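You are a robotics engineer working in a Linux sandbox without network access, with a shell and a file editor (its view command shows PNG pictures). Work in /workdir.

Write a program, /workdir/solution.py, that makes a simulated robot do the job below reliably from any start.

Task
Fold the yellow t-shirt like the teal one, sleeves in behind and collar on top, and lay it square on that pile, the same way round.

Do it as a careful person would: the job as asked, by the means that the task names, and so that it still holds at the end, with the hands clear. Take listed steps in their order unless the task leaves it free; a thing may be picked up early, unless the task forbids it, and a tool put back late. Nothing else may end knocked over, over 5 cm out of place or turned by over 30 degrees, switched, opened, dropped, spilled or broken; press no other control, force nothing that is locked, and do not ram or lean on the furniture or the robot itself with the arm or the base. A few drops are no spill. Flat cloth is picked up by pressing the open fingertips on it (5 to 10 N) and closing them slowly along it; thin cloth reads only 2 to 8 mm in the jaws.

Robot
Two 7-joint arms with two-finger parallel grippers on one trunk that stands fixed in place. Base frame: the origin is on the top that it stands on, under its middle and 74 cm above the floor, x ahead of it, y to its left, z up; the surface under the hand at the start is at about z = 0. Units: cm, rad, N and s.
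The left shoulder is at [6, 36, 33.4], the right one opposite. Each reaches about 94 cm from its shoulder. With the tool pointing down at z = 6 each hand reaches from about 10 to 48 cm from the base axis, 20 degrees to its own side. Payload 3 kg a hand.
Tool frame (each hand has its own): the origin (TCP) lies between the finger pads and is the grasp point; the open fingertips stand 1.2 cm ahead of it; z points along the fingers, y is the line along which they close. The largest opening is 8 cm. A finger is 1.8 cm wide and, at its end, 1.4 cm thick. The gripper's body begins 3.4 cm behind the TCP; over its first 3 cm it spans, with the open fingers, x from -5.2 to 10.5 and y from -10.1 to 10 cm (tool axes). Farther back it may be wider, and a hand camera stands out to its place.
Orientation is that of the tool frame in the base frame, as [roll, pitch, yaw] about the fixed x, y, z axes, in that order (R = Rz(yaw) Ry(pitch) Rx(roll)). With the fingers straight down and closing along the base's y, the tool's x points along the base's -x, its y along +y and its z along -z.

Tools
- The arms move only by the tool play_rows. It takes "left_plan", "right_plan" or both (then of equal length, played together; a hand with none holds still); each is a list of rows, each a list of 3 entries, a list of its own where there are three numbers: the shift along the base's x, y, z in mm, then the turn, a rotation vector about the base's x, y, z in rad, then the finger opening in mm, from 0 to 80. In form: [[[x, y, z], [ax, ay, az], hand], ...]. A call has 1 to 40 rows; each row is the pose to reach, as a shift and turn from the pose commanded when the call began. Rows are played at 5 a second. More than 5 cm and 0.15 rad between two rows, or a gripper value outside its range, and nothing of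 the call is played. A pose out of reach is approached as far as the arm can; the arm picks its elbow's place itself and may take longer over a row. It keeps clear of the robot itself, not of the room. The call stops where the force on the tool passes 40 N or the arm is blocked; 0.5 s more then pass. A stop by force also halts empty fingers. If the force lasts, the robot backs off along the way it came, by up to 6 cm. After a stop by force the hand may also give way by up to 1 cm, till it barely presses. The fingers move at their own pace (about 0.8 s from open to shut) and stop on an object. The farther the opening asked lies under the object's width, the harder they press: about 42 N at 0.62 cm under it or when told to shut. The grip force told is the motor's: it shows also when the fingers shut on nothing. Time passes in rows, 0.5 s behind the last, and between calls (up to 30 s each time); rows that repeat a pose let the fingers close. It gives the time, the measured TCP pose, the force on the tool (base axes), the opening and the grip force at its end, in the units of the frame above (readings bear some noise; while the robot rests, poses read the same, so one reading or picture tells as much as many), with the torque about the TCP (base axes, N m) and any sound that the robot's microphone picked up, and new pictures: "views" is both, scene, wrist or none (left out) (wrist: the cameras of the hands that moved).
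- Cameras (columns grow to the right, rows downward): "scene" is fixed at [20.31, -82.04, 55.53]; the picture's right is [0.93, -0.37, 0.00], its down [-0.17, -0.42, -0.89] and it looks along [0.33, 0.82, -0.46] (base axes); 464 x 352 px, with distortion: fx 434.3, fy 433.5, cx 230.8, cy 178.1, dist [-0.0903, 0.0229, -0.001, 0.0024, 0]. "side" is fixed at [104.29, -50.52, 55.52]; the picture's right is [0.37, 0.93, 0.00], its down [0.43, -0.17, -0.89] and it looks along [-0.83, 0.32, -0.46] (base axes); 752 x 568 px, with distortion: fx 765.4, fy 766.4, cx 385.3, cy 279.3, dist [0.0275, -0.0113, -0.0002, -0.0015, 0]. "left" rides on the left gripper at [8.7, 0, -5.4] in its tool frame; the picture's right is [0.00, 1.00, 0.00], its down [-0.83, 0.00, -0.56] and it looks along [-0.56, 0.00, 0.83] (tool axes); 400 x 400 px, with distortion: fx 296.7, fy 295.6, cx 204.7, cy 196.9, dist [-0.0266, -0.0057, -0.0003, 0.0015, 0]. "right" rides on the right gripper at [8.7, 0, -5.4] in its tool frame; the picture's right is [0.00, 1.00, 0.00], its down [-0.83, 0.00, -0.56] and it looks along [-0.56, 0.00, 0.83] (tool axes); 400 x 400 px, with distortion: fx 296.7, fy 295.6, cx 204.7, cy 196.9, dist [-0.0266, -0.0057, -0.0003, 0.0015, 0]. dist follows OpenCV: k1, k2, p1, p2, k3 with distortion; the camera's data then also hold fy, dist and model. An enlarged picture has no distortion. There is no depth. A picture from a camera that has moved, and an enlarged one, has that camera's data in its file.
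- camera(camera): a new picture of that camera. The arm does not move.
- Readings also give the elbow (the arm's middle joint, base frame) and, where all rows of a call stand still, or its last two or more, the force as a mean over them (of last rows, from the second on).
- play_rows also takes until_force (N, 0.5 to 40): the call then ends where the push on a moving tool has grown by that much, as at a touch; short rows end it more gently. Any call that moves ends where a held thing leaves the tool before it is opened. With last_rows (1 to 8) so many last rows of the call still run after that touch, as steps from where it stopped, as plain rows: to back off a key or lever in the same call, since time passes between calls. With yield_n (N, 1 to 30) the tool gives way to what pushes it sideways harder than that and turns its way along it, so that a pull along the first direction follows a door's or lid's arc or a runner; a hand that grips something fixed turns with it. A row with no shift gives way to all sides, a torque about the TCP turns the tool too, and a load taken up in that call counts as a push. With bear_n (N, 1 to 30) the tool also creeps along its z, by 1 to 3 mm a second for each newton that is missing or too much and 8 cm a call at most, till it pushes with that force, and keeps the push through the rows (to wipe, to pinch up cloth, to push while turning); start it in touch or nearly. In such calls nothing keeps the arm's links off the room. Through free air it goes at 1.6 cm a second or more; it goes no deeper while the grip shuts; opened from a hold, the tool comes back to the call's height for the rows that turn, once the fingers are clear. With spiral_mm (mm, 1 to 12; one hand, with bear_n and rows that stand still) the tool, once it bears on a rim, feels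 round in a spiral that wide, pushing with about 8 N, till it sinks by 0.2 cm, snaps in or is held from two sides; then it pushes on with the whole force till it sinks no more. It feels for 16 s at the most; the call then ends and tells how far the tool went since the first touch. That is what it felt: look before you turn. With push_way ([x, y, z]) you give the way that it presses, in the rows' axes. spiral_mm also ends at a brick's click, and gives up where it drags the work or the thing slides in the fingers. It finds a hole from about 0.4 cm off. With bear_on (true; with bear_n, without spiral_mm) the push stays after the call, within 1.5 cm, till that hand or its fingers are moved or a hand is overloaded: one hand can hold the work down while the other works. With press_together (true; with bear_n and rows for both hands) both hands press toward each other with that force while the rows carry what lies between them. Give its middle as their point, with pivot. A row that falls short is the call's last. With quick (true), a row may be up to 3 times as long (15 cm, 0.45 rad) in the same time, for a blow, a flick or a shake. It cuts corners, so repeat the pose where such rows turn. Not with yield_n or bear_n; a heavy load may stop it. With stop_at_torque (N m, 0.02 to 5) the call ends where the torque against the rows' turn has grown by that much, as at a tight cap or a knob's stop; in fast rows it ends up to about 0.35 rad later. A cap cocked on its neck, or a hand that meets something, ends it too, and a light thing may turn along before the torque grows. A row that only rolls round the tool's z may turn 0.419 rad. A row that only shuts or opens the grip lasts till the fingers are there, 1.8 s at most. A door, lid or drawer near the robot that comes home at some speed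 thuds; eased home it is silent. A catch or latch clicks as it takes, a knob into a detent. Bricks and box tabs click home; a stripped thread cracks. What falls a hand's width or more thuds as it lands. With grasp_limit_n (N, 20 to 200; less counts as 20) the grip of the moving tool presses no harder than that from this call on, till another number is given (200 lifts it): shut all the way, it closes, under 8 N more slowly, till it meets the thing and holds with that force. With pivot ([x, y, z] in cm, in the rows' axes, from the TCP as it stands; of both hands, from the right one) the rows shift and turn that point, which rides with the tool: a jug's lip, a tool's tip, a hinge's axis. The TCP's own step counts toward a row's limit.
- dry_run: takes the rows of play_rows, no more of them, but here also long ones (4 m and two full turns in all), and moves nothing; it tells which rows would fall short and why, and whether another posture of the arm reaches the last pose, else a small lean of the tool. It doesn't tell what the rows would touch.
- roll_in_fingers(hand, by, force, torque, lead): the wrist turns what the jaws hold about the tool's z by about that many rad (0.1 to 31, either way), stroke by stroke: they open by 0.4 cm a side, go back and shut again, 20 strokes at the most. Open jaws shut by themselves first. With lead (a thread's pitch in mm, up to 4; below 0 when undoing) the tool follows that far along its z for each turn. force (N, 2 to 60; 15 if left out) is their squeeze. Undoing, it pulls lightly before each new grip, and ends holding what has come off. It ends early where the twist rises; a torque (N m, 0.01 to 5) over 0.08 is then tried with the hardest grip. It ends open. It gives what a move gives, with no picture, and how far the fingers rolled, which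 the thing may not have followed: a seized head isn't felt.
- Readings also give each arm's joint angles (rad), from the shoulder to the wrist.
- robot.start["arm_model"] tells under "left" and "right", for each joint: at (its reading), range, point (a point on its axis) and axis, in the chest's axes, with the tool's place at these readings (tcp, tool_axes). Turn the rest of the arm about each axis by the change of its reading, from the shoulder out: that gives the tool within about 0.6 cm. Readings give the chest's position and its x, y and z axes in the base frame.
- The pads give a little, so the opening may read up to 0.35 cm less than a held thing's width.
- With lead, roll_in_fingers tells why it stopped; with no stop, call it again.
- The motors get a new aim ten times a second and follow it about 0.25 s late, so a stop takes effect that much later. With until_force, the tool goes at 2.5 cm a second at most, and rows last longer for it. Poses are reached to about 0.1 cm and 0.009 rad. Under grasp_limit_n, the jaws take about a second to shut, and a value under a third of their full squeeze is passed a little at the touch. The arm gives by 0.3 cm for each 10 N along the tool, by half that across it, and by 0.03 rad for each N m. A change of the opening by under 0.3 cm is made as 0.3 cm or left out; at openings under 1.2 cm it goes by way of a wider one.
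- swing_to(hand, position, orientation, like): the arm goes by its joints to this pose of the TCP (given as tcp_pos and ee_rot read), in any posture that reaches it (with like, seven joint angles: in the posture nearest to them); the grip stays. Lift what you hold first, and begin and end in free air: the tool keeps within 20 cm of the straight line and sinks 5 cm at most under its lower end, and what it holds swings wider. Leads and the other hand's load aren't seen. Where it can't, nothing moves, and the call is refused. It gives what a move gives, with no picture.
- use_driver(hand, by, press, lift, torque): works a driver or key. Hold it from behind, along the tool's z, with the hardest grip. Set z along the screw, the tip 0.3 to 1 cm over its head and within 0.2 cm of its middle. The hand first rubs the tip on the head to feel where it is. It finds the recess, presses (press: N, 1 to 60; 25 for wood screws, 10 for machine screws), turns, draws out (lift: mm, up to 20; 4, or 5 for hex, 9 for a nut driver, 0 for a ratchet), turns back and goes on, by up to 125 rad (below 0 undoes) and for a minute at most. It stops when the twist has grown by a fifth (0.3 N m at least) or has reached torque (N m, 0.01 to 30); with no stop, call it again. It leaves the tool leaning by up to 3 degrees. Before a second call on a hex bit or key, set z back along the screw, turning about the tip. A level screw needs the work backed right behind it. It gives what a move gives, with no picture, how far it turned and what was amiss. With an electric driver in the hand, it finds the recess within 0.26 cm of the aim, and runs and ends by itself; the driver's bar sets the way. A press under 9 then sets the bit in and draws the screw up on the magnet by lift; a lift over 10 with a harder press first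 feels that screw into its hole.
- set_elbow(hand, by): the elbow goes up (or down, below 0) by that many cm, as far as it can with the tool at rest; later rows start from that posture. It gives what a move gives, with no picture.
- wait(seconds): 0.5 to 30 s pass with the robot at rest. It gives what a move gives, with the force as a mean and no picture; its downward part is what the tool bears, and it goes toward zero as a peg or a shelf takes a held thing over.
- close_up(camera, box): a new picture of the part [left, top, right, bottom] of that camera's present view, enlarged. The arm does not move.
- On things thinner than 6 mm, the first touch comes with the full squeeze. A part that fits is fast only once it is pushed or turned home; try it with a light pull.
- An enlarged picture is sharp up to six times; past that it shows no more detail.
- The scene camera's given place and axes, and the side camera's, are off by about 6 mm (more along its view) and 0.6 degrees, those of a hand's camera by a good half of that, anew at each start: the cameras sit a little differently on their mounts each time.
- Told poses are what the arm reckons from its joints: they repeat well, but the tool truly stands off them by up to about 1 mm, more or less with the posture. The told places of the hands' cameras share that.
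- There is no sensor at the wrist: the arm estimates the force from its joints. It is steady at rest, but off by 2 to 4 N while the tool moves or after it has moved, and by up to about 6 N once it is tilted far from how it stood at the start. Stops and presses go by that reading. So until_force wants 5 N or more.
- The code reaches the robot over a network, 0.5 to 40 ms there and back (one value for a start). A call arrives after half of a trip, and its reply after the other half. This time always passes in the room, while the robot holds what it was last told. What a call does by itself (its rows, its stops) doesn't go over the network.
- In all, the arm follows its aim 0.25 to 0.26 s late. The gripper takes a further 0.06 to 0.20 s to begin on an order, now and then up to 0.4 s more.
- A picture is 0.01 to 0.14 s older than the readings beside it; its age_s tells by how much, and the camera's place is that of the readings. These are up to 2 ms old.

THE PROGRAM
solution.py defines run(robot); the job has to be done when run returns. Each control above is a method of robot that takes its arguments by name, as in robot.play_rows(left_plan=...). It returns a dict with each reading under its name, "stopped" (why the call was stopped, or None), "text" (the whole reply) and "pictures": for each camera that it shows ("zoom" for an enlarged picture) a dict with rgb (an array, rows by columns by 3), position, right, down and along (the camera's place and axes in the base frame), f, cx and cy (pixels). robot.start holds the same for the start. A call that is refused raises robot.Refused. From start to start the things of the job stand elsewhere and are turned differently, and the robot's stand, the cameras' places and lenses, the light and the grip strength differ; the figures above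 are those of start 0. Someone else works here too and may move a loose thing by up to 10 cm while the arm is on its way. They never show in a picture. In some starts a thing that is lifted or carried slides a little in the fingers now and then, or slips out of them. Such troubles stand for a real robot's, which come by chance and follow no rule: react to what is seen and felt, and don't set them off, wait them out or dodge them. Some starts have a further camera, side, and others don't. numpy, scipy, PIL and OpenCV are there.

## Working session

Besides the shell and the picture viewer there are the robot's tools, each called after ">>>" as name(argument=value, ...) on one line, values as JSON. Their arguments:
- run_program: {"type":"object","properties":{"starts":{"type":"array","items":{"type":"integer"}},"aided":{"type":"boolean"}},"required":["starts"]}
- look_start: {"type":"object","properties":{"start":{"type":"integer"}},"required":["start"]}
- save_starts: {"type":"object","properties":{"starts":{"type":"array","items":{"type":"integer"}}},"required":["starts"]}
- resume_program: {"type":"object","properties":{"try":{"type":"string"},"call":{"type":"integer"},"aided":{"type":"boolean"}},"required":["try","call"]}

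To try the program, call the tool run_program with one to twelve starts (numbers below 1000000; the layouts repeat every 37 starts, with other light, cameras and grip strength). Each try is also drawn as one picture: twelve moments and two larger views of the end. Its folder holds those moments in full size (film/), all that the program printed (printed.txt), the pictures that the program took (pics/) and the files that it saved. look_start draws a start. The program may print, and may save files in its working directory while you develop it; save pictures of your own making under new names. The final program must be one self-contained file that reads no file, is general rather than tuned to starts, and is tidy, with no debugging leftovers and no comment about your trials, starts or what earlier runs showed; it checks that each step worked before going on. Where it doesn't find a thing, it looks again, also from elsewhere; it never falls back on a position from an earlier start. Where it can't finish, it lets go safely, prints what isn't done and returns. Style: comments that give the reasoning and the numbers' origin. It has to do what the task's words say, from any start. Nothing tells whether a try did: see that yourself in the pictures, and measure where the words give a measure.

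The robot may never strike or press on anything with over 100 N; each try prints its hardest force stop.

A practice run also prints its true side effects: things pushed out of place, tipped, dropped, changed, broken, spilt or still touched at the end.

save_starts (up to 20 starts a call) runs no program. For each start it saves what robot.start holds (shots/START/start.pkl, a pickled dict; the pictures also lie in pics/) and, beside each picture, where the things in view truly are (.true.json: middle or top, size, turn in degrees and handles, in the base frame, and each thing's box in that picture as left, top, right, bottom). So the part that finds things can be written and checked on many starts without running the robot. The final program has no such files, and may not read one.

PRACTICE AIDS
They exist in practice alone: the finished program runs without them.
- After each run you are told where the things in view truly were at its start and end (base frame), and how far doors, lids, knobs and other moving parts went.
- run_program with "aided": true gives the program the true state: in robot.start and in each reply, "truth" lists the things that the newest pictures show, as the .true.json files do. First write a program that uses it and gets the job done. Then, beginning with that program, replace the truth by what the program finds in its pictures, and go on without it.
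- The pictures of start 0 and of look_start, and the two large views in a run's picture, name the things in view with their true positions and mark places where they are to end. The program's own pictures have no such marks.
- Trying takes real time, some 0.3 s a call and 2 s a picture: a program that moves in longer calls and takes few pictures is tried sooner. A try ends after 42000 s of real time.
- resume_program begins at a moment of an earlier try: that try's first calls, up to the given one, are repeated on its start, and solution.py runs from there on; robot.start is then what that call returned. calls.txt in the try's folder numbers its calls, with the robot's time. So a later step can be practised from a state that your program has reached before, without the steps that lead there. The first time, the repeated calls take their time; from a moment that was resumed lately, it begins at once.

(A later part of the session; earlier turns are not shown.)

```bash
cd /workdir && cat dev/a_core.py dev/log.py dev/b_arms.py
```

```text
import collections
import itertools
import re

import cv2
import numpy as np
from scipy import ndimage, optimize
from scipy.spatial.transform import Rotation

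HANDS = ('left', 'right')
OTHER = {'left': 'right', 'right': 'left'}
SIDE = {'left': 1, 'right': -1}
BASE = {'left': np.array([6.0, 36.0]), 'right': np.array([6.0, -36.0])}
CAMERA_AT = np.array([8.7, 0.0, -5.4])
CAMERA_SLANT = 0.594


def unit(angle):
    return np.stack([np.cos(angle), np.sin(angle)], -1)


def bearing(v):
    return np.arctan2(v[..., 1], v[..., 0])


def wrap(angle):
    return (angle + np.pi) % (2 * np.pi) - np.pi


def length(v):
    return np.linalg.norm(v, axis=-1)


def direction(v):
    return v / (length(v)[..., None] + 1e-9)


def project(pic, points):
    d = points - np.asarray(pic['position'])
    depth = d @ np.asarray(pic['along'])
    ahead = depth > 1
    depth = np.where(ahead, depth, 1)
    x, y = d @ np.asarray(pic['right']) / depth, d @ np.asarray(pic['down']) / depth
    r2 = x * x + y * y
    k1, k2, p1, p2, k3 = pic.get('dist', np.zeros(5))
    radial = 1 + r2 * (k1 + r2 * (k2 + r2 * k3))
    u = pic['f'] * (x * radial + 2 * p1 * x * y + p2 * (r2 + 2 * x * x)) + pic['cx']
    v = pic.get('fy', pic['f']) * (y * radial + p1 * (r2 + 2 * y * y) + 2 * p2 * x * y) + pic['cy']
    good = ahead & (r2 < 1.5)
    return np.where(good, u, -99).astype(np.float32), np.where(good, v, -99).astype(np.float32)


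def hsv(rgb):
    return cv2.split(cv2.cvtColor(cv2.GaussianBlur(rgb, (0, 0), 0.8).astype(np.float32) / 255, cv2.COLOR_RGB2HSV))


def is_yellow(rgb):
    h, s, v = hsv(rgb)
    return (h > 33) & (h < 66) & (s > 0.48) & (v > 0.08)


def is_teal(rgb):
    h, s, v = hsv(rgb)
    return (h > 164) & (h < 200) & (s > 0.33) & (v > 0.12)


def is_table(rgb):
    h, s, v = hsv(rgb)
    return (h > 62) & (h < 152) & (s > 0.1) & (s < 0.5) & (v > 0.1)


class Grid:
    def __init__(self, centre, half, step):
        self.step = step
        self.origin = np.asarray(centre[:2], float) - half
        self.n = int(2 * half / step)
        self.xy = self.origin + step * np.moveaxis(np.indices((self.n, self.n)), 0, -1)

    def sample(self, pic, image, z, outside=0):
        u, v = project(pic, np.dstack([self.xy, np.full((self.n, self.n), z)]))
        return cv2.remap(image.astype(np.float32), u, v, cv2.INTER_LINEAR, borderValue=outside)

    def read(self, field, xy):
        index = np.moveaxis((xy - self.origin) / self.step, -1, 0)
        return ndimage.map_coordinates(field, index.reshape(2, -1), order=1, mode='nearest').reshape(xy.shape[:-1])


def largest(mask):
    labels, count = ndimage.label(mask)
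    if not count:
        return mask
    return labels == 1 + np.argmax(np.bincount(labels.ravel())[1:])


def find_table(pics):
    grid = Grid((25, 0), 95, 1.0)
    score = np.zeros((grid.n, grid.n))
    for pic in pics:
        rgb = pic['rgb']
        top = is_table(rgb) | is_yellow(rgb) | is_teal(rgb)
        h, s, v = hsv(rgb)
        vote = np.where(top, 1.0, np.where((s > 0.1) & (h < 45), -1.0, -0.3))
        score += grid.sample(pic, vote, 0.0)
    score = np.clip(score, -1, 1)
    seen = score != 0
    xy, score = grid.xy[seen], score[seen]
    best = (-np.inf,)
    for angle in np.radians(np.arange(0, 90)):
        ways = unit(angle + np.arange(4) * np.pi / 2)
        along = np.rint(xy @ ways.T).astype(int)
        edges = np.full(4, 30)
        for k in list(range(4)) * 3:
            inside = (np.delete(along, k, 1) <= np.delete(edges, k)).all(1)
            gain = np.cumsum(np.bincount(along[inside, k].clip(0), score[inside]))
            edges[k] = np.argmax(gain)
        if gain.max() > best[0]:
            best = (gain.max(), ways, edges.astype(float))
    return best[1], best[2]


import os, time, json
class Log:
    def __init__(s): s.f=open('log.txt','a'); s.t0=time.time(); s.n=0
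    def __call__(s,*a): print(*[np.round(x,2).tolist() if isinstance(x,(np.ndarray,float,np.floating)) else x for x in a],file=s.f,flush=True)
    def call(s,arms,last,count,opt):
        l=arms.reading; s.n+=1
        o=[f"m{s.n} t={l['time_s']:.1f} real={time.time()-s.t0:.0f} rows={count}"]
        for h,p in last.items():
            e=length(arms.now(h)[:3]-p[:3])
            o.append(f"{h[0]}:{np.round(arms.now(h)[:6],1).tolist()} F{l[h+'_force']} w{l[h+'_width']}"+(f' ERR{e:.1f}' if e>0.6 else '')+f" e{length(links(h,arms.now(h))[0][5]-l[h+'_elbow']):.0f} q{np.round(l.get(h+'_joint angles',[0]),1).tolist()}".replace(', ',','))
        s(*o,opt or '', l['stopped'] or '')
        for line in l['text'].split('\n'):
            if line and not any(line.startswith(k) for k in ('time_s','left_','right_','chest','left joints','right joints','stopped','stops so far')): s('     |',line[:300])
    def truth(s,rep,tag=''):
        s(tag,'PICS',sorted(f[:3] for f in os.listdir('pics'))[-1] if os.path.isdir('pics') else '')
        for t in rep.get('truth',[]):
            if 'yellow' in t['name']: s(tag,'TRUTH',t['own_corners'],'neck',t['neck'],'open',t['lies_open'],'top',t['top_z'],'corners',t['corners'])
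            elif 'teal' in t['name'] or 'white' in t['name']: s(tag,'TEAL' if 'teal' in t['name'] else 'TEALW',t['centre'],t.get('yaw'))
    def shot(s,arms,tag,*cameras):
        for c in cameras:
            try: rep=arms.robot.camera(camera=c)
            except arms.robot.Refused: pass
        s.truth(rep,tag)
LOG=Log()
START=int(os.getcwd().split('start')[-1].split('_')[0]) if 'start' in os.getcwd() else -1


def pose(xy, z, yaw, lean=(0, 0), grip=0):
    return np.array([xy[0], xy[1], z, yaw, lean[0], lean[1], grip], float)


def changed(p, z=None, grip=None):
    p = np.array(p, float)
    p[2] = p[2] if z is None else z
    p[6] = p[6] if grip is None else grip
    return p


def attitude(p):
    tip = np.stack([p[..., 5], -p[..., 4], 0 * p[..., 4]], -1)
    return Rotation.from_rotvec(tip) * Rotation.from_euler('z', p[..., 3]) * Rotation.from_euler('y', np.pi)


def shifted(p, by):
    return p + np.pad(by, (0, 7 - len(by)))


def backed(p, by, grip=None):
    return changed(shifted(p, attitude(p).apply([0, 0, -by])), grip=grip)


def middle_yaw(hand, xy):
    return bearing(xy[..., :2] - BASE[hand]) - SIDE[hand] * 0.785


def camera_pose(at, target, yaw=None):
    d = np.append(target, 0) - at
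    yaw = bearing(d) if yaw is None else yaw
    p = pose(at, at[2], yaw, direction(d[:2]) * np.arctan2(length(d[:2]), -d[2]) - CAMERA_SLANT * unit(yaw), 80)
    return shifted(p, -attitude(p).apply(CAMERA_AT))


class Arms:
    def __init__(self, robot):
        self.robot = robot
        self.reading = robot.start
        self.grip = {h: 10 * min(self.width(h), 8.0) for h in HANDS}

    def width(self, hand):
        return self.reading[hand + '_width']

    def now(self, hand):
        place = np.array(self.reading[hand + '_tcp_pos'])
        turn = Rotation.from_euler('xyz', self.reading[hand + '_ee_rot'])
        z = turn.apply([0, 0, 1])
        lean = direction(z[:2]) * np.arctan2(length(z[:2]), -z[2])
        x = (Rotation.from_rotvec([-lean[1], lean[0], 0]) * turn).apply([-1, 0, 0])
        middle = middle_yaw(hand, place)
        return pose(place, place[2], middle + wrap(bearing(x) - middle), lean, self.grip[hand])

    def steps(self, stops):
        at = {h: self.now(h) for h in HANDS if any(h in stop for stop in stops)}
        steps, ends = [], []
        for stop in stops:
            goal = {h: stop.get(h, at[h]) for h in at}
            count = max(max(5 * length(goal[h][:3] - at[h][:3]) / stop.get('speed', 23), length(goal[h][3:6] - at[h][3:6]) / 0.13) for h in at)
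            for t in np.linspace(0, 1, 1 + max(1, int(np.ceil(count - 1e-6))))[1:]:
                steps.append({h: changed(at[h] + t * (goal[h] - at[h]), grip=goal[h][6]) for h in at})
            at = goal
            ends.append(len(steps) - 1)
        return steps, ends

    def plans(self, steps):
        plans = {}
        for hand in steps[0]:
            start, path = self.now(hand), np.array([step[hand] for step in steps])
            turns = (attitude(path) * attitude(start).inv()).as_rotvec()
            for before, turn in zip(turns, turns[1:]):
                other_way = turn - 2 * np.pi * direction(turn)
                if length(other_way - before) < length(turn - before):
                    turn[:] = other_way
            plans[hand + '_plan'] = [[(10 * (p - start)[:3]).tolist(), turn.tolist(), float(p[6])] for p, turn in zip(path, turns)]
        return plans

    def move(self, *stops, views='none', **options):
        steps, misses = self.steps(stops)[0], 0
        while steps:
            turned = [max(length(step[h][3:6] - steps[0][h][3:6]) for h in step) for step in steps[:40]]
            count = int(np.argmax(np.append(turned, 9) > 2.5))
            self.reading = self.robot.play_rows(**self.plans(steps[:count]), views=views if count == len(steps) else 'none', **options)
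            short = re.search(r'as far as the arm can: row (\d+)', self.reading['text'])
            done = int(short[1]) if short else count
            last, steps = steps[done - 1], steps[done:]
            self.grip.update({h: p[6] for h, p in last.items()})
            LOG.call(self, last, done, options)
            misses += bool(short)
            if self.reading['stopped'] or misses > 3 or short and max(length(self.now(h)[:3] - p[:3]) for h, p in last.items()) > 3:
                return False
            if short and steps:
                steps = self.steps(steps)[0]
        return True

    def first_miss(self, stops):
        steps, ends = self.steps(stops)
        keep = np.union1d(ends, np.linspace(0, len(steps) - 1, 40 - len(stops)).round().astype(int))
        try:
            text = self.robot.dry_run(**self.plans([steps[i] for i in keep]))['text']
        except self.robot.Refused as why:
            LOG('   refused', why)
            return list(steps[0]), len(stops) - 1
        misses = sorted((int(row), hand) for hand, row in re.findall(r'(left|right) hand would fall short: row (\d+)', text))
        if not misses:
            return None
        row, hand = misses[0]
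        LOG('   dry', hand, 'stop', int(np.searchsorted(ends, keep[row - 1])), 'of', len(stops), steps[keep[row - 1]][hand][:6].round(1), re.findall(r'\(row \d+: ([^;]*; [^;]*)', text)[:1])
        return [hand], int(np.searchsorted(ends, keep[row - 1]))

    def swing(self, hand, p):
        if length(p[:3] - self.now(hand)[:3]) < 0.5 and length(p[3:6] - self.now(hand)[3:6]) < 0.03:
            return True
        try:
            self.reading = self.robot.swing_to(hand=hand, position=p[:3].tolist(), orientation=attitude(p).as_euler('xyz').tolist(), like=posture(hand, p))
        except self.robot.Refused as why:
            LOG('   swing refused', hand, p[:6].round(1), why)
            return False
        LOG.call(self, {hand: p}, 'swing', '')
        return not self.reading['stopped']

    def picture(self, camera):
        reply = self.robot.camera(camera=camera)
        LOG.last = reply
        return reply['pictures'][camera]
```

```bash
cd /workdir && cat dev/c_plan.py
```

```text
RADII = np.array([9, 8, 8, 7, 6.5, 6.5, 6, 6, 7, 7, 6, 5, 4, 5.3, 4, 3, 2.5], np.float32)
BODY = np.array([(x, y, -3.4) for x in (-3.2, 3.2) for y in (-10, -5, 0, 5, 10)] + [(10.5, 0, -4)])
FINGERTIPS = np.array([(0, y, 1.2) for y in (-3.3, 0, 3.3)])
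TWISTS = (0, -0.5, 0.5, -1.0, 1.0, -1.57, 1.57)
PINCH_LEANS = ((0, 0), (0.25, 0), (-0.15, 0), (-0.3, 0), (-0.55, 0), (-0.3, -0.12), (0, 0.12))
AIR_LEANS = ((0, 0), (0, 0.3), (0, 0.55), (0, -0.3), (0, -0.55), (-0.3, 0), (0.25, 0))
PARKED = {h: np.array([pose(BASE[h] + 32 * unit(SIDE[h] * out), 42, SIDE[h] * (out - 0.8), grip=80) for out in (0.3, 0.9, 1.4)]) for h in HANDS}
PILE_HALF = np.array([11.45, 9.45])
PILE_TOP = 4.2


def tool_axes(p):
    return attitude(p.reshape(-1, 7)).as_matrix().reshape(*p.shape[:-1], 3, 3)


def links(hand, p):
    x, y, z = np.moveaxis(tool_axes(p), -1, 0)
    tcp, shoulder = p[..., :3], np.append(BASE[hand], 33.4)
    flange = tcp - 20.7 * z
    out = direction((flange - shoulder) * [1, 1, 0])
    wrist = flange - 8.8 * direction(out - z * (out * z).sum(-1, keepdims=True))
    span, way = length(wrist - shoulder)[..., None], direction(wrist - shoulder)
    along = (32.66 ** 2 - 39.28 ** 2 + span ** 2) / (2 * span)
    up = [0, 0, 1] * (way * out).sum(-1, keepdims=True) - out * way[..., 2:]
    elbow = shoulder + along * way + np.sqrt((32.66 ** 2 - along ** 2).clip(0)) * direction(up)
    spheres = ([shoulder * [1, 1, t] + 0 * tcp for t in (0.25, 0.6, 1)]
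               + [shoulder + t * (elbow - shoulder) for t in (0.33, 0.67, 1)]
               + [elbow + t * (wrist - elbow) for t in (0.25, 0.5, 0.75, 1)]
               + [flange, flange + 8 * z] + [tcp - 7 * z + t * y for t in (-6.5, 0, 6.5)] + [tcp - 6 * z + 8 * x, tcp - z])
    return np.stack(spheres, -2).astype(np.float32), span[..., 0]


def posture(hand, p):
    shoulder, elbow, wrist = links(hand, p)[0][[2, 5, 9]]
    out = bearing(wrist - shoulder)
    upper, fore = (np.arctan2(link[:2] @ unit(out), link[2]) for link in (elbow - shoulder, wrist - elbow))
    joints = [-SIDE[hand] * out, upper - 0.255, 0, fore - upper + 0.467, 0, np.pi - 0.212 - fore - p[4:6] @ unit(out), SIDE[hand] * (p[3] - out)]
    return [float(q) for q in joints]


def gaps(a, b, first=0):
    return (length(a[..., first:, None, :] - b[..., None, first:, :]) - RADII[first:, None] - RADII[first:]).min((-1, -2))


def worry(margin):
    return np.exp(-np.maximum(margin, -8) / 1.2)


class Room:
    def __init__(self, ways, edges, pile):
        self.ways, self.edges, self.pile = ways, edges, pile
        self.docked = self

    def with_pile(self, pile):
        return Room(self.ways, self.edges, pile)

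    def inside_edge(self, xy):
        return (self.edges - xy @ self.ways.T).min(-1)

    def off_pile(self, xy):
        beyond = abs(self.pile.local(xy[..., :2])) - PILE_HALF[::-1]
        return length(beyond.clip(0)) + beyond.max(-1).clip(max=0)

    def off_robot(self, xy):
        return np.minimum.reduce([length(xy) - 5.5] + [length(xy - BASE[h]) - 9 for h in HANDS])

    def free(self, xy):
        return np.minimum.reduce([self.inside_edge(xy), self.off_pile(xy), self.off_robot(xy)])

    def footing(self, xy):
        return np.minimum(abs(self.off_pile(xy)) - 0.5, np.minimum(self.inside_edge(xy) - 1, self.off_robot(xy)))

    def height(self, xy):
        return PILE_TOP * np.clip(0.75 - self.off_pile(xy) / 2, 0, 1)

    def spot(self, xy):
        return np.append(xy, 1.5 + PILE_TOP * (self.off_pile(xy) < 0))

    def over_pile(self, track):
        lift = PILE_TOP * np.clip(2.5 - self.off_pile(track) / 2, 0, 1) * (track[:, 2] < 12)
        return track + np.outer(lift, [0, 0, 1])

    def headroom(self, poses):
        axes = np.swapaxes(tool_axes(poses), -1, -2)
        body, tips = (poses[..., None, :3] + points @ axes for points in (BODY, FINGERTIPS))
        return np.minimum.reduce([body[..., 2].min(-1) - 0.5, np.maximum(body[..., 2] - PILE_TOP, self.off_pile(body) - 0.5).min(-1),
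                                  np.maximum(tips[..., 2] - PILE_TOP + 1.5, self.off_pile(tips) - 0.8).min(-1)])

    def arm_cost(self, hand, poses):
        spheres, span = links(hand, poses)
        margins = [1.5 * (span - 22), 1.5 * (71.4 - span), 10 * (2.86 - abs(poses[..., 3] - middle_yaw(hand, poses))),
                   (length(spheres[..., :2]) - RADII).min(-1) - 1.5,
                   (length(spheres[..., 10:, None, :] - spheres[..., None, :3, :]) - RADII[10:, None] - RADII[:3]).min((-1, -2)) + 0.5,
                   3 * self.headroom(poses)]
        return spheres, worry(np.array(margins)).sum(0)


def choices(hand, track, twists, first_leans, leans):
    yaw = np.unwrap(track[:, 3])[:, None] + twists
    yaw -= 2 * np.pi * np.rint((yaw - middle_yaw(hand, track)[:, None]).mean(0) / (2 * np.pi))
    leans = np.array([first_leans] + [leans] * (len(track) - 1))[:, None]
    poses = np.zeros((*yaw.shape, leans.shape[2], 7))
    poses[..., :3], poses[..., 3] = track[:, None, None, :3], yaw[..., None]
    poses[..., 4:6] = unit(poses[..., 3]) * leans[..., :1] + direction(poses[..., :2] - BASE[hand]) * leans[..., 1:]
    poses[..., :2] -= 1.2 * poses[..., 4:6]
    return poses


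class Plan:
    def __init__(self, room, tracks, pinching=HANDS, cost=0.0, note=None, twists=TWISTS[:5], twist_cost=0.15, leans=None):
        self.room, self.moving, self.pinching, self.extra, self.note = room, list(tracks), list(pinching), cost, note
        self.poses, self.costs, spheres = {}, {}, {}
        for h in HANDS:
            if h in tracks:
                air = leans or AIR_LEANS
                self.poses[h] = choices(h, np.asarray(tracks[h], float), twists, leans or (PINCH_LEANS if h in pinching else air), air)
                liking = twist_cost * np.abs(twists)[:, None] + 0.2 * length(self.poses[h][..., 4:6])
            else:
                self.poses[h], liking = PARKED[h][None, :, None], 0.02 * np.arange(3)[:, None]
            spheres[h], cost = room.arm_cost(h, self.poses[h])
            if h in tracks and h in pinching:
                above = self.poses[h][0].copy()
                above[..., :3] -= 12 * tool_axes(above)[..., 2]
                cost[0] = np.maximum(cost[0], room.arm_cost(h, above)[1]) + 0.8 * length(above[..., 4:6])
            self.costs[h] = cost + liking
        a, b = (spheres[h].reshape(len(spheres[h]), -1, 3) for h in HANDS)
        apart = np.sqrt(abs((a * a).sum(-1)[:, :, None] + (b * b).sum(-1)[:, None] - 2 * a @ b.transpose(0, 2, 1)))
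        apart = apart.reshape(-1, *spheres['left'].shape[1:4], *spheres['right'].shape[1:4])
        self.meeting = worry(((apart - RADII[:, None, None, None]).min(3) - RADII).min(-1))
        self.choose()

    def choose(self):
        total = self.meeting + self.costs['left'][..., None, None] + self.costs['right'][:, None, None]
        each = total.min((2, 4))
        overall = (each.mean(0) + each.max(0)) / 2
        twists = np.unravel_index(overall.argmin(), overall.shape)
        self.cost, self.stops = self.extra + overall.min(), []
        for k, table in enumerate(total[:, twists[0], :, twists[1]]):
            leans = np.unravel_index(table.argmin(), table.shape)
            self.stops.append({h: self.poses[h][k % len(self.poses[h]), twist, lean] for h, twist, lean in zip(HANDS, twists, leans)})

    def shun(self, hand, poses):
        for p, weight in zip(poses, (0.8, 0.25)):
            d = self.poses[hand] - p
            self.costs[hand] += weight * np.exp(-(length(d[..., :3]) / 3.5) ** 2 - (d[..., 3] / 0.5) ** 2 - (length(d[..., 4:6]) / 0.2) ** 2)
        self.choose()


def reach_cost(points):
    cost = 0
    for hand in HANDS:
        xy, z, other = points[hand][..., :2], points[hand][..., 2], points[OTHER[hand]][..., :2]
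        radius, way = length(xy - BASE[hand]), direction(xy - BASE[hand])
        farthest = 11 + np.sqrt(72 ** 2 - (z - 12.7) ** 2)
        cost = cost + worry(radius - 20) + worry(farthest - radius) + worry(length(xy) - 14) + worry(length(xy - BASE[OTHER[hand]]) - 19)
        for thing, gap in ((other, 8), (np.zeros(2), 8)):
            aside = -SIDE[hand] * (way[..., 0] * (thing - xy)[..., 1] - way[..., 1] * (thing - xy)[..., 0])
            cost = cost + worry(np.where(((thing - xy) * way).sum(-1) < 0, aside, length(thing - xy)) / 2 - gap / 2).clip(max=8)
    return cost
```

```bash
cd /workdir && cat dev/d_shirt.py
```

```text
FOLD = 9.1
GRIP_LINE = FOLD + 1.8
HALF_OUTLINE = np.array([(0, -1.3), (3, -1.1), (4.3, -0.7), (5.15, -0.15), (6.3, -1), (13.8, -4), (19.5, -7.2), (25.1, -11.4),
                         (19.9, -19.1), (16.3, -18), (16.3, -43), (0, -43)])
SHOULDER = np.array([GRIP_LINE, -4.2])
CUFF = np.array([23.2, -11.7])
HEM_CORNER = np.array([15.0, -41.7])
HEM_FOLD = np.array([GRIP_LINE, -41.6])


class Frame:
    def __init__(self, origin, angle, sign=1):
        self.origin, self.angle, self.sign = np.asarray(origin, float), angle, sign
        self.axes = np.array([sign * unit(angle - np.pi / 2), unit(angle)])

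    def __call__(self, points):
        points = np.array(points, float)
        points[..., :2] = self.origin + points[..., :2] @ self.axes
        return points

    def local(self, xy):
        return (xy - self.origin) @ self.axes.T


def patch(xs, ys):
    return np.array([(x, y) for x in xs for y in ys], float)


def mirrored(half):
    return np.vstack([half, half[::-1] * [-1, 1]])


def along_edges(polygon, step=0.5):
    walked = np.r_[0, np.cumsum(length(np.diff(polygon, axis=0)))]
    return np.stack([np.interp(np.linspace(0, walked[-1], int(walked[-1] / step) + 2), walked, c) for c in polygon.T], -1)


def pair(hand, a, b):
    return dict(zip((hand, OTHER[hand]), np.broadcast_arrays(np.asarray(a, float), np.asarray(b, float))))


def either_way(a, b):
    return [(0, pair(hand, a, b)) for hand in HANDS]


def on_table(points):
    return np.c_[points, [1.5] * len(points)][:, None]


def placed(frame, tracks):
    return {h: frame(track) for h, track in tracks.items()}


def facing(tracks):
    return {h: np.c_[tracks[h], bearing(tracks[OTHER[h]] - tracks[h])] for h in HANDS}


def swept(tracks):
    ends = along_edges(np.hstack([track[:, :2] for track in tracks.values()]), 7)
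    return np.linspace(ends[:, :2], ends[:, 2:], 7).reshape(-1, 2)


def trail(end, way, hang, drag):
    rows = np.array([(hang + drag, hang + 5), ((hang + drag) / 2 - 1.5, hang / 2 + 1), (5, 6.5), (0, 2.7)])
    return np.c_[end - rows[:, :1] * way, rows[:, 1]]


def side_tracks(drag, points=(SHOULDER, HEM_FOLD)):
    tracks = []
    for x, y in points:
        flap = max(x - GRIP_LINE, 0)
        tracks.append(np.vstack([trail((x, y), (1, 0), 35, drag)[:-1],
                                 (x - 0.3 * flap, y, 2.9 + 0.3 * flap), (x - flap, y, 2.8 + 0.62 * flap), (x - 2 * flap, y, 2.7)]))
    if all(x <= GRIP_LINE + 0.01 for x, _ in points):
        tracks = [np.delete(track, [3, 4], 0) for track in tracks]
    return tracks


def end_tracks(kind, half, drag):
    y, way, hang = dict(shoulders=(-4.6, 1, 39), hem=(HEM_CORNER[1], -1, 42))[kind]
    return [trail((x, y), (0, way), hang, drag) for x in (half, -half)]


def arc(start, end, z, end_z):
    start, end = np.asarray(start, float), np.asarray(end, float)
    radius = max(length(end - start) / 2, 2)
    return np.array([(*(start + t * (end - start)), z + t * (end_z - z) + up * radius)
                     for t, up in ((0, 0), (0.17, 0.55), (0.5, 0.85), (0.83, 0.52), (1, 0))])


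def pile_hand(room):
    return min(HANDS, key=lambda h: length(room.pile.origin - BASE[h]))


def corner_hand(room):
    return 'right' if room.pile.axes[0, 1] > 0 else 'left'


def landing(room, xs=(-8.4, 8.4), y=-10, hang=21):
    return pair(corner_hand(room), *(room.pile(trail((x, y), (0, -1), hang, LAND_DRAG)) + [0, 0, PILE_TOP] for x in xs))


def draw_plans(room, goal):
    plans = []
    for hand, spot, lean in itertools.product(HANDS, patch((-2.5, 2.5), (-2.5, 2.5)), (0, -0.3, -0.55, 0.3)):
        z = PILE_TOP + 1.2 * np.cos(lean) + 0.9 * abs(np.sin(lean))
        track = np.c_[np.linspace(room.pile(spot), goal(spot), 3), [z] * 3, [room.pile.angle] * 3]
        plans.append(Plan(room, {hand: track}, [hand], 0.3 * abs(lean), twists=np.arange(-3, 5) * np.pi / 4, twist_cost=0, leans=[(lean, 0)]))
    return plans


def push_plans(room, goal):
    by = room.pile.local(goal.origin)
    outward = -np.sign(by) * (abs(by) == abs(by).max())
    face = outward * (PILE_HALF[::-1] + 0.7)
    bare = room.with_pile(Frame((999, 0), 0))
    plans = []
    for hand, (twist, lean) in itertools.product(HANDS, ((0, -0.6), (0, -0.35), (np.pi, 0.3))):
        z = 0.4 + 1.2 * np.cos(lean) + 0.9 * abs(np.sin(lean))
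        track = [(*frame(point), z, bearing(outward @ frame.axes)) for frame, point in ((room.pile, face + 3.5 * outward), (room.pile, face), (goal, face))]
        plans.append(Plan(bare, {hand: track}, [hand], 0.5 * lean + 0.3, twists=(twist,), twist_cost=0, leans=[(lean, 0)]))
    return plans


def way_of(pile, goal):
    return np.linspace(pile(PILE_OUTLINE[::6]), goal(PILE_OUTLINE[::6]), 20).reshape(-1, 2)


def way_is_clear(room, goal, shape=None):
    way = way_of(room.pile, goal)
    return room.inside_edge(way).min() > -3 and room.off_robot(way).min() > 1 and (shape is None or shape.inside(way).max() < -1)


def find_docks(room, home):
    docks = []
    for by in [(x, 0) for x in range(-30, 16, 3)] + [(0, y) for y in range(6, 25, 3)]:
        there = room.with_pile(Frame(home(by), home.angle))
        if way_is_clear(room, there.pile):
            cost = Plan(there, facing(landing(there)), (), twist_cost=0.5).cost + 0.05 * length(there.pile.origin - room.pile.origin)
            docks.append((cost + (0.3 + min(plan.cost for plan in push_plans(there, home)) if any(by) else 0), there))
    LOG('docks', [(round(float(cost), 1), home.local(there.pile.origin).round().tolist()) for cost, there in sorted(docks, key=lambda dock: dock[0])[:4]])
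    return [there for _, there in sorted(docks, key=lambda dock: dock[0])]


LAND_DRAG = 4
PILE_OUTLINE = along_edges(mirrored(np.array([(0, 10.3), (3, 10.5), (5, 11.1), (6.6, 9.9), (8.7, 9.1), (9.2, 8), (9, -2), (8.7, -9), (7.7, -10.7), (0, -11.4)])))
Lay = collections.namedtuple('Lay', 'tracks bare pinches loose later cost drag sign packet', defaults=((), 0, 0, 1, ()))
Site = collections.namedtuple('Site', 'total cost frame lay')


def cone_lays(hand):
    held = (0, 37, 22)
    tracks = pair(hand, [(0, 4, 51), held, held], [(0, -12, 75), (0, -3, 1.5), (0, 6, 1.5)])
    return [Lay(tracks, patch((-3, 3), (-3, 7)), np.array([(0.0, 2)]), patch((-6, 6), (15, 30)))]


def wide_lays(hand):
    for drag, short, sign in itertools.product((4, 9, 14), (0, 8), (1, -1)):
        rows = np.array([(0, short - 32 - drag, 37), (0, short - 15 - drag / 2, 18), (0, min(short - 4, -1), 6 + max(short - 3, 0)), (0, 0, 2.6)])
        shoulders = np.array([(20.4, short - 12.9), (1.6, short - 27.8)])
        top = np.array([(17, -21), (10, -27), (-13, -30), (-14, -21), (-8, -12), (8, -12)]) + [0, short]
        yield Lay(pair(hand, rows + [23, 0, 0], rows - [23, 0, 0]), np.array([(-23.0, 0), (-17, -6), (17, -6)]), shoulders, top,
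                  [either_way(*on_table(shoulders))], 0.06 * (14 - drag) + 0.07 * short, drag, sign)


def side_lays(hand, room):
    far = np.array([CUFF, HEM_CORNER, SHOULDER]) * [-1, 1]
    flap = pair(hand, *(arc(p, (-2 * FOLD - p[0], p[1]), 1.5, 3)[::2] for p in far[:2]))
    half = either_way(*(arc((x, -41.9), (x, -6), 1.5, 4)[[0, 2, 3, 4]] for x in (8.3, -8.3)))
    for drag, sign in itertools.product((4, 9, 14), (1, -1)):
        corners = pair(corner_hand(room), *on_table([(sign * 8.5, -21), (-sign * 8.5, -21)]))
        yield Lay(pair(hand, *side_tracks(drag)), patch((-FOLD, 0, FOLD), np.linspace(-43, 0, 9)), far, patch([-16.3], np.linspace(-43, -5, 6)),
                  [[(0, flap)], half, [(0, corners)]], 0.06 * (14 - drag), drag, sign, patch(np.linspace(-10, 10, 5), np.linspace(-23, 0, 5)))


def end_lays(hand, kind, side_sites):
    grips = [SHOULDER, HEM_FOLD]
    least = min(site.total for site in side_sites.values())
    later = [[(site.total - least, pair(h, *on_table(grips) * [-sign, 1, 1])) for (h, sign), site in side_sites.items()]]
    if kind == 'shoulders':
        later.append(either_way(*on_table([HEM_CORNER, HEM_CORNER * [-1, 1]])))
    for drag in (3, 7, 11):
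        yield Lay(pair(hand, *end_tracks(kind, 12 if kind == 'shoulders' else 15, drag)), patch((-8, 0, 8), np.linspace(-38, -8, 6)),
                  mirrored(np.array(grips)), mirrored(np.array([(16.3, -43), (16.3, -30), (18, -18), (18, -6), (5, 0)])), later, 0.08 * (11 - drag), drag)


def find_sites(room, lays, count):
    spots = patch(np.arange(8, 66, 2.0), np.arange(-44, 45, 2.0))
    spots = spots[room.free(spots) > 1]
    found = []
    for lay, angle in itertools.product(lays, np.radians(np.arange(0, 360, 10))):
        turned = Frame((0, 0), angle, lay.sign)
        if direction(turned(lay.tracks['left'][-1] - lay.tracks['right'][-1])[:2])[1] < -0.45:
            continue
        origins = spots - turned(lay.bare.mean(0))
        cost = lay.cost + worry(room.free(origins[:, None] + turned(lay.bare)).min(1) - 0.5)
        origins, cost = np.c_[origins, 0 * cost][cost < 5, None], cost[cost < 5]
        if not len(cost):
            continue
        at = lambda points: origins[..., :2] + turned(points)
        cost += (worry(room.footing(at(lay.pinches)) - 1.5).clip(max=3) + 0.6 * (room.off_pile(at(lay.pinches)) < 0)).sum(1)
        cost += 1.5 * (1 - np.clip(room.free(at(lay.loose)) / 4 + 0.5, 0, 1)).mean(1)
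        cost += worry(room.off_robot(at(swept(lay.tracks))).min(1) - 1)
        if len(lay.packet):
            cost += worry(room.docked.off_pile(at(lay.packet)).min(1) - 4)
        ends = at([track[-1, :2] for track in lay.tracks.values()])
        cost += worry(room.inside_edge(ends).min(1) / 2 + 2) + worry(room.off_pile(ends).min(1) - 3).clip(max=1.5)
        reach = lambda tracks: reach_cost({h: origins + turned(track) for h, track in tracks.items()}).max(1) / 2
        total = cost + reach(lay.tracks) + sum(np.min([extra + reach(tracks) for extra, tracks in step], 0) for step in lay.later)
        found += [Site(total[i], cost[i], Frame(origins[i, 0, :2], angle, lay.sign), lay) for i in np.argsort(total)[:5:2]]
    rated = []
    for _, cost, frame, lay in sorted(found, key=lambda site: site.total)[:count]:
        arms = lambda tracks, pinching=HANDS: Plan(room, facing(placed(frame, tracks)), pinching, twists=TWISTS[:3]).cost
        cost += sum(min(extra + arms(tracks) for extra, tracks in step) for step in lay.later)
        rated.append(Site(cost + arms(lay.tracks, ()), cost, frame, lay))
    return sorted(rated, key=lambda site: site.total)
```

```bash
cd /workdir && cat dev/e_see.py dev/f_moves.py
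```

```text
def is_print(rgb, saturation=0.3):
    h, s, v = hsv(rgb)
    return ((h < 20) | (h > 345) | ((h > 74) & (h < 150))) & (s > saturation) & (v > 0.1)


def is_shirt(rgb):
    return is_yellow(rgb) | is_print(rgb, 0.55)


def unhidden(pic):
    v, u = np.indices(pic['rgb'].shape[:2])
    return ((v - pic['cy']) / pic['f'] < 0.24) | (abs(u - pic['cx']) / pic['f'] < 0.3)


def signed_distance(mask):
    return np.where(mask, ndimage.distance_transform_edt(mask) - 0.5, 0.5 - ndimage.distance_transform_edt(~mask))


class Shape:
    def __init__(self, pics, centre, z, test=is_shirt):
        self.grid = grid = Grid(centre, 45, 0.25)
        self.pics, self.z = pics, z(grid.xy) if callable(z) else np.full((grid.n, grid.n), z)
        depths = []
        for pic in pics:
            vote = grid.sample(pic, np.where(test(pic['rgb']), 1, -1) * unhidden(pic), self.z)
            seen = abs(vote) > 1e-3
            if (vote > 0).any():
                nearest = ndimage.distance_transform_edt(~seen, return_distances=False, return_indices=True)
                blob = ndimage.binary_fill_holes(ndimage.binary_opening(vote[tuple(nearest)] > 0, iterations=2))
                depths.append(np.where(ndimage.binary_closing(seen), signed_distance(blob) * grid.step, np.nan))
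        low, high = (how.reduce(depths + [np.full_like(self.z, np.nan)]) for how in (np.fmin, np.fmax))
        both = np.nan_to_num(low + np.minimum(high - low, 0.8) / 2, nan=-1)
        self.mask = ndimage.binary_fill_holes(largest(ndimage.gaussian_filter(both, 1) > 0))
        self.points = grid.xy[self.mask]
        self.area = len(self.points) * grid.step ** 2
        self.depth = signed_distance(self.mask) * grid.step
        self.printed = ((self.depth > 2) & (sum(grid.sample(p, is_print(p['rgb']), self.z) for p in pics) > 0.5)).sum() * grid.step ** 2
        self.outline = np.zeros((0, 2))
        if self.area:
            ring = max(cv2.findContours(self.mask.astype(np.uint8), cv2.RETR_EXTERNAL, cv2.CHAIN_APPROX_NONE)[0], key=len)
            ring = ndimage.gaussian_filter1d(grid.origin + grid.step * ring[:, 0, ::-1], 1.0, axis=0, mode='wrap')
            self.outline = along_edges(ring if cv2.contourArea(ring.astype(np.float32), True) > 0 else ring[::-1], 0.25)

    def inside(self, xy):
        return self.grid.read(self.depth, np.asarray(xy, float))

    def raised(self, xy):
        return np.concatenate([xy, self.grid.read(self.z, xy)[..., None]], -1)

    def extent(self, frame, axis, ats, way):
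        local = frame.local(self.points)
        return np.array([way * (way * local[abs(local[:, 1 - axis] - at) < 0.4, axis]).max(initial=-99) for at in ats])

    def tip(self, near, way, reach, room, inset=1.15):
        points = self.grid.xy[(self.depth > inset) & (length(self.grid.xy - near) < reach)]
        points = points[room.footing(points) > 1]
        return points[np.argmax(points @ way)] if len(points) else None

    def change(self, pic, spot):
        near = Grid(spot, 7, 0.5)
        rows = np.indices(pic['rgb'].shape[:2])[0]
        vote = near.sample(pic, np.where(is_shirt(pic['rgb']), 1, -1) * ((rows - pic['cy']) / pic['f'] < 0.22), self.raised(near.xy)[..., 2])
        depth = self.inside(near.xy)
        gone, come = (((sign * depth > 1.5) & (sign * vote < -0.5)).mean() for sign in (1, -1))
        LOG('   still', gone, come)
        return max(gone, come / 2)

    def lobes(self):
        core = self.depth > min(4.5, 0.8 * self.depth.max())
        beyond, nearest = ndimage.distance_transform_edt(~core, return_indices=True)
        beyond = beyond * self.grid.step * (self.depth > 1.1)
        found = []
        for _ in range(6):
            index = np.unravel_index(beyond.argmax(), beyond.shape)
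            spot = self.grid.xy[index]
            found.append((beyond[index], spot, bearing(self.grid.xy[tuple(nearest[:, index[0], index[1]])] - spot)))
            beyond[length(self.grid.xy - spot) < 6] = 0
        return found

    def corners(self):
        ring, found = self.outline, []
        arm = np.arange(6, 45)
        for i in range(len(ring)):
            lines = []
            for part in (ring[(i + arm) % len(ring)], ring[(i - arm) % len(ring)]):
                middle = part.mean(0)
                spread, axes = np.linalg.eigh(np.cov((part - middle).T))
                lines.append((middle, axes[:, 1] * np.sign(axes[:, 1] @ (middle - ring[i])), np.sqrt(abs(spread[0]))))
            (p, u, rough_u), (q, v, rough_v) = lines
            angle = np.arccos(np.clip(u @ v, -1, 1))
            if not 0.95 < angle < 2.0 or self.inside(ring[i] + 3 * (u + v)) < 1:
                continue
            apex = p + u * np.linalg.solve(np.c_[u, -v], q - p)[0]
            found.append(Corner(rough_u + rough_v + 0.3 * length(apex - ring[i]) + 0.6 * abs(angle - 1.5), apex, (u, v)))
        best = []
        for corner in sorted(found, key=lambda c: c.flaw):
            if all(length(corner.apex - other.apex) > 6 for other in best):
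                best.append(corner)
        return best


Corner = collections.namedtuple('Corner', 'flaw apex edges')
OUTLINE = along_edges(mirrored(HALF_OUTLINE), 0.6)
FLAT_SIDE = OUTLINE[OUTLINE[:, 0] > -6.5]
TOP_EDGE = FLAT_SIDE[(FLAT_SIDE[:, 1] > -8) | (FLAT_SIDE[:, 0] > 19)]
COLLAR = OUTLINE[(abs(OUTLINE[:, 0]) < 8.3) & (OUTLINE[:, 1] > -5)]
NECKLINE = along_edges(np.array([(-2, -6.8), (0, -7.2), (2, -6.8), (3.7, -5.7), (5, -4)]), 0.3)


def misfit(misses):
    return float(np.sqrt(np.mean(np.minimum(np.square(misses), 1.44))))


def fit(shape, points, frame):
    def misses(p):
        depth = shape.inside(Frame(p[:2], p[2] / 20, frame.sign)(points))
        return depth - np.clip(np.median(depth), -0.7, 0.7)
    found = optimize.least_squares(misses, [*frame.origin, 20 * frame.angle], loss='cauchy', f_scale=0.6, max_nfev=40)
    return misfit(found.fun), Frame(found.x[:2], found.x[2] / 20, frame.sign)


def find_folded(shape):
    middle, _, degrees = cv2.minAreaRect(shape.outline.astype(np.float32))
    return sorted((fit(shape, PILE_OUTLINE, Frame(middle, np.radians(degrees + 90 * k))) for k in range(4)), key=lambda f: f[0])


def find_pile(pics, near):
    shape = Shape(pics, near, PILE_TOP - 0.4, is_teal)
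    return find_folded(shape)[0] if shape.area > 300 else (np.inf, None)


def find_tops(shape):
    ring, found = shape.outline, []
    cuff, collar = HALF_OUTLINE[7], HALF_OUTLINE[3]
    for sign in (1, -1):
        other = np.roll(ring, -93 * sign, 0)
        angles = np.pi / 2 + bearing(other - ring) - bearing((collar - cuff) * [sign, 1])
        frames = [Frame(p - Frame((0, 0), a, sign)((cuff + collar) / 2), a, sign) for p, a in zip((ring + other)[::2] / 2, angles[::2])]
        rough = np.minimum(abs(shape.inside([f(TOP_EDGE) for f in frames])), 2.5).mean(1)
        minima = np.flatnonzero(rough == ndimage.minimum_filter1d(rough, 11, mode='wrap'))
        for i in minima[np.argsort(rough[minima])[:3]]:
            flaw, frame = fit(shape, TOP_EDGE, frames[i])
            collar_flaw, own = fit(shape, COLLAR, frame)
            if flaw < 0.37:
                found.append((flaw, frame))
            elif flaw < 0.56 and collar_flaw < 0.23 and length(own.origin - frame.origin) < 2:
                found.append((flaw, own))
    return sorted(found, key=lambda f: f[0])


def neckline_contrast(shape, frame):
    normal = direction(np.gradient(NECKLINE, axis=0)) @ [[0, 1], [-1, 0]]
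    shifts = patch(np.arange(-1.2, 1.3, 0.2), np.arange(-1, 1.1, 0.2))[:, None]
    best = 0
    for pic in shape.pics:
        light = np.log(cv2.GaussianBlur(pic['rgb'].astype(np.float32).sum(-1), (0, 0), 0.6) + 1)
        outer, seam, inner = (cv2.remap(light, *project(pic, shape.raised(frame(NECKLINE + shifts + d * normal))), cv2.INTER_LINEAR) for d in (-0.55, 0, 0.55))
        dark = ndimage.uniform_filter1d(np.minimum(outer, inner) - seam, 5, axis=1)
        best = max(best, np.percentile(dark, 30, axis=1).max())
    return best


def face_up(shape, frame):
    return shape.printed > 1.5 or neckline_contrast(shape, frame) > 0.025


def hem_frame(corner, across, along):
    sign = np.sign(wrap(bearing(across) - bearing(along)))
    turned = Frame((0, 0), bearing(along + unit(bearing(across) - sign * np.pi / 2)), sign)
    return Frame(corner.apex - turned(HALF_OUTLINE[10]), turned.angle, sign)


def find_flat_sides(shape, corners):
    for corner in corners:
        for across, along in itertools.permutations(corner.edges):
            hem = hem_frame(corner, across, along)
            fits = [fit(shape, COLLAR, Frame(hem([x, 0]), hem.angle, hem.sign)) for x in (-3, 0, 3)]
            for flaw, collar in sorted(fits, key=lambda f: f[0]):
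                x, y = hem.local(collar.origin)
                LOG('   flat?', corner.apex, flaw, x, y, wrap(collar.angle - hem.angle)) if abs(x) < 8 and abs(y) < 8 else None
                if flaw < 0.3 and -4 < x < 2.5 and abs(y) < 3 and abs(wrap(collar.angle - hem.angle)) < 0.3:
                    yield flaw + 0.1 * abs(x), collar, hem
                    break


def squared(shape, heading):
    middle, _, degrees = cv2.minAreaRect(shape.outline.astype(np.float32))
    frame = Frame(middle, min(np.radians(degrees + 90 * np.arange(4)), key=lambda a: abs(wrap(a - heading))))
    reach = np.ptp(frame.local(shape.outline)[:, 1]) / 2
    ys = np.linspace(2.5 - reach, reach - 5, 10)
    slope, shift = np.polyfit(ys, (shape.extent(frame, 0, ys, 1) + shape.extent(frame, 0, ys, -1)) / 2, 1)
    return Frame(frame([shift, 0]), frame.angle - np.arctan(slope))


class Setback(Exception):
    pass


class NoWay(Setback):
    pass


def at_speed(stops, speed):
    return [dict(stop, speed=speed) for stop in stops]


def spaced(stop, more):
    return {h: shifted(stop[h], more / 2 * direction((stop[h] - stop[OTHER[h]])[:2])) for h in HANDS}


def carried(grips, tracks):
    t = np.array([0.08, 0.35, 0.7, 1])
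    start, end = np.array([grips[h] for h in HANDS]), np.array([tracks[h][0] for h in HANDS])
    across = [(left - right)[:2] for left, right in (start, end)]
    turns = [np.pi / 2 + wrap(bearing(d) - np.pi / 2) for d in across]
    half = min(length(start[0] - start[1]), length(across[1])) / 2 * unit(turns[0] + t * (turns[1] - turns[0]))
    middle = (np.outer(1 - t, start.mean(0)) + np.outer(t, end.mean(0)))[:, :2]
    z = np.maximum(end[0, 2] * np.array([0.42, 0.8, 1, 1]), start[:, 2].max())
    return {h: np.vstack([grips[h], np.c_[middle + SIDE[h] * half, z], tracks[h]]) for h in HANDS}


class Worker:
    def __init__(self, robot):
        self.arms = Arms(robot)
        self.holding = set()
        self.room = None
        self.empty_pinches = self.alarms = 0
        self.dice = np.random.default_rng(0)

    def move(self, *stops, **options):
        if not self.arms.move(*stops, **options):
            raise Setback(self.arms.reading['stopped'] or 'an arm fell short')
        if any(self.arms.width(h) < 0.08 for h in self.holding):
            raise Setback('the cloth slipped out of the fingers')

    def swing(self, goal):
        todo = list(goal)
        for _ in range(2):
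            todo = [h for h in todo if not self.arms.swing(h, goal[h])]
        if todo and len(goal) == 2:
            first, second = todo[0], OTHER[todo[0]]
            if any(self.arms.swing(second, p) for p in PARKED[second]):
                todo = [h for h in (first, second) if not self.arms.swing(h, goal[h])]
        return todo

    def look(self, target):
        for ahead, apart in ((15, 27), (22, 32), (12, 38)):
            if not self.swing({h: camera_pose(np.array([0.5 * target[0] + ahead, 0.6 * target[1] + apart * SIDE[h], 56]), target) for h in HANDS}):
                break
        return [self.arms.picture(h) for h in HANDS]

    def watch(self, hand, target, height):
        offsets = np.vstack([[0, 0], *(r * unit(np.arange(6) * np.pi / 3) for r in (11, 22))])
        eyes = np.array([(*(target + offset), height) for offset in offsets for _ in range(5)])
        poses = np.array([camera_pose(eye, target, middle_yaw(hand, target) + 0.9 * (k % 5 - 2)) for k, eye in enumerate(eyes)])
        spheres, cost = self.room.arm_cost(hand, poses)
        theirs = links(OTHER[hand], self.arms.now(OTHER[hand]))[0]
        seen = np.c_[target + np.vstack([[0, 0], 13 * unit(np.arange(6) * np.pi / 3)]), np.zeros(7)]
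        sight = np.linspace(eyes[:, None], seen, 8).transpose(1, 0, 2, 3).reshape(len(eyes), -1, 1, 3)
        cost += worry(gaps(spheres, theirs) - 2) + 0.5 * worry((length(sight - theirs) - RADII).min((1, 2)) / 2)
        cost += 0.015 * length(eyes[:, :2] - target) + 0.03 * abs(poses[:, 3] - self.arms.now(hand)[3])
        if not any(self.arms.swing(hand, p) for p in poses[np.argsort(cost)[:8]]):
            raise NoWay('no way to a place to look from')
        return [self.arms.picture(hand)]

    def first_clash(self, stops):
        steps, ends = self.arms.steps(stops)
        poses = {h: np.array([step.get(h, self.arms.now(h)) for step in steps]) for h in HANDS}
        meet = gaps(*(links(h, poses[h])[0] for h in HANDS), first=11) < 0
        for hands, bad in [(HANDS, meet)] + [([h], self.room.headroom(poses[h]) < 0) for h in steps[0]]:
            if bad[2:].any():
                LOG('   clash', hands, 'stop', int(np.searchsorted(ends, 2 + bad[2:].argmax())))
                return hands, int(np.searchsorted(ends, 2 + bad[2:].argmax()))
        return None

    def ready_poses(self, plan, variety):
        offsets = np.vstack([[0, 0], *(r * unit(np.arange(6) * np.pi / 3) for r in (4, 8))])
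        poses, spheres, costs = {}, {}, {}
        for h, first in plan.stops[0].items():
            above = [shifted(backed(first, up), offset) for up in (17, 24) for offset in offsets]
            poses[h] = np.array([self.arms.now(h)] if h in self.holding else above if h in plan.pinching else [first])
            spheres[h], cost = self.room.arm_cost(h, poses[h])
            costs[h] = (cost + worry(links(h, poses[h])[1] - 23) + worry(length(poses[h][:, :2]) - 16)
                        + 0.03 * length(poses[h][:, :3] - first[:3]) + variety * self.dice.random(len(cost)))
        total = costs['left'][:, None] + costs['right'] + worry((gaps(spheres['left'][:, None], spheres['right']) - 3) / 2)
        return {h: poses[h][k] for h, k in zip(HANDS, np.unravel_index(total.argmin(), total.shape)) if h not in self.holding}

    def approach(self, plans, opening):
        swings = 0
        for attempt in range(60):
            plan = min(plans, key=lambda p: p.cost)
            ready, miss = self.ready_poses(plan, 0.15 * swings), None
            if attempt % 12 == 11 or any(length((self.arms.now(h) - p)[:3]) > 13 or abs((self.arms.now(h) - p)[3]) > 1.1 for h, p in ready.items()):
                swings += 1
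                if swings > 8:
                    break
                refused = self.swing(ready)
                miss = refused and (refused, 0)
            stops = [{h: stop[h] for h in plan.moving} for stop in plan.stops]
            hover = {h: backed(p, 9, opening) if h in plan.pinching else p for h, p in stops[0].items()}
            miss = miss or self.first_clash([hover, *stops]) or self.arms.first_miss([hover, *stops])
            if not miss:
                LOG('plan cost', plan.cost, 'extra', plan.extra, 'tries', attempt, 'swings', swings)
                return plan, hover, stops
            for hand, other_plan in itertools.product(miss[0], plans):
                other_plan.shun(hand, [plan.stops[max(miss[1] - back, 0)][hand] for back in (1, 2)])
        raise NoWay('the arms have no way for the next step')

    def take(self, shape, plans, opening=30, thickness=0.0):
        if not plans:
            raise NoWay('no place to take the cloth to')
        plan, hover, stops = self.approach(plans, opening)
        if plan.pinching:
            self.move(hover, views='wrist')
            moved = any(shape.change(self.arms.reading['pictures'][h], stops[0][h][:2]) > 0.15 * (1 + self.alarms) for h in plan.pinching)
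            self.alarms = self.alarms + 1 if moved else 0
            if moved:
                raise Setback('the shirt has been moved')
            low = {h: shifted(changed(p, grip=opening), [0, 0, 0.12 + thickness + 0.5 * length(p[4:6])]) for h, p in stops[0].items() if h in plan.pinching}
            shut = {h: changed(p, grip=0) for h, p in low.items()}
            self.move({h: backed(p, 2.5) for h, p in low.items()}, dict(low, speed=6))
            self.arms.move(low, low, shut, shut, bear_n=7, push_way=[0, 0, -1])
            self.holding |= set(plan.pinching)
            self.empty_pinches = self.empty_pinches + 1 if any(self.arms.width(h) < 0.14 for h in low) else 0
            if self.empty_pinches:
                raise Setback('a pinch caught nothing')
        return stops[1:], plan.note

    def release(self, hands, opening=32):
        self.holding -= set(hands)
        if hands:
            opened = {h: changed(self.arms.now(h), grip=opening) for h in hands}
            self.arms.move(opened, {h: backed(p, 4) for h, p in opened.items()}, {h: backed(p, 12, 80) for h, p in opened.items()})

    def carry_and_lay(self, stops, feel=0.0, speeds=(23, 22, 11)):
        if feel:
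            self.move(*at_speed(stops[:4], speeds[0]))
            self.arms.move(dict(spaced(stops[4], feel), speed=2.5), until_force=6)
            lacking = length((stops[4]['left'] - stops[4]['right'])[:2]) + feel - length((self.arms.now('left') - self.arms.now('right'))[:2])
            LOG('stretch lacking', lacking)
            stops = [spaced(stop, -max(lacking, 0)) for stop in stops]
        else:
            self.move(*at_speed([*stops[:3], stops[4]], speeds[0]))
        LOG.shot(self.arms, 'HANG', 'scene')
        self.move(*at_speed(stops[5:7], speeds[1]), *at_speed(stops[7:], speeds[2]))
        let_go = [self.arms.now(h)[:2] for h in HANDS]
        self.release(HANDS)
        return let_go
```

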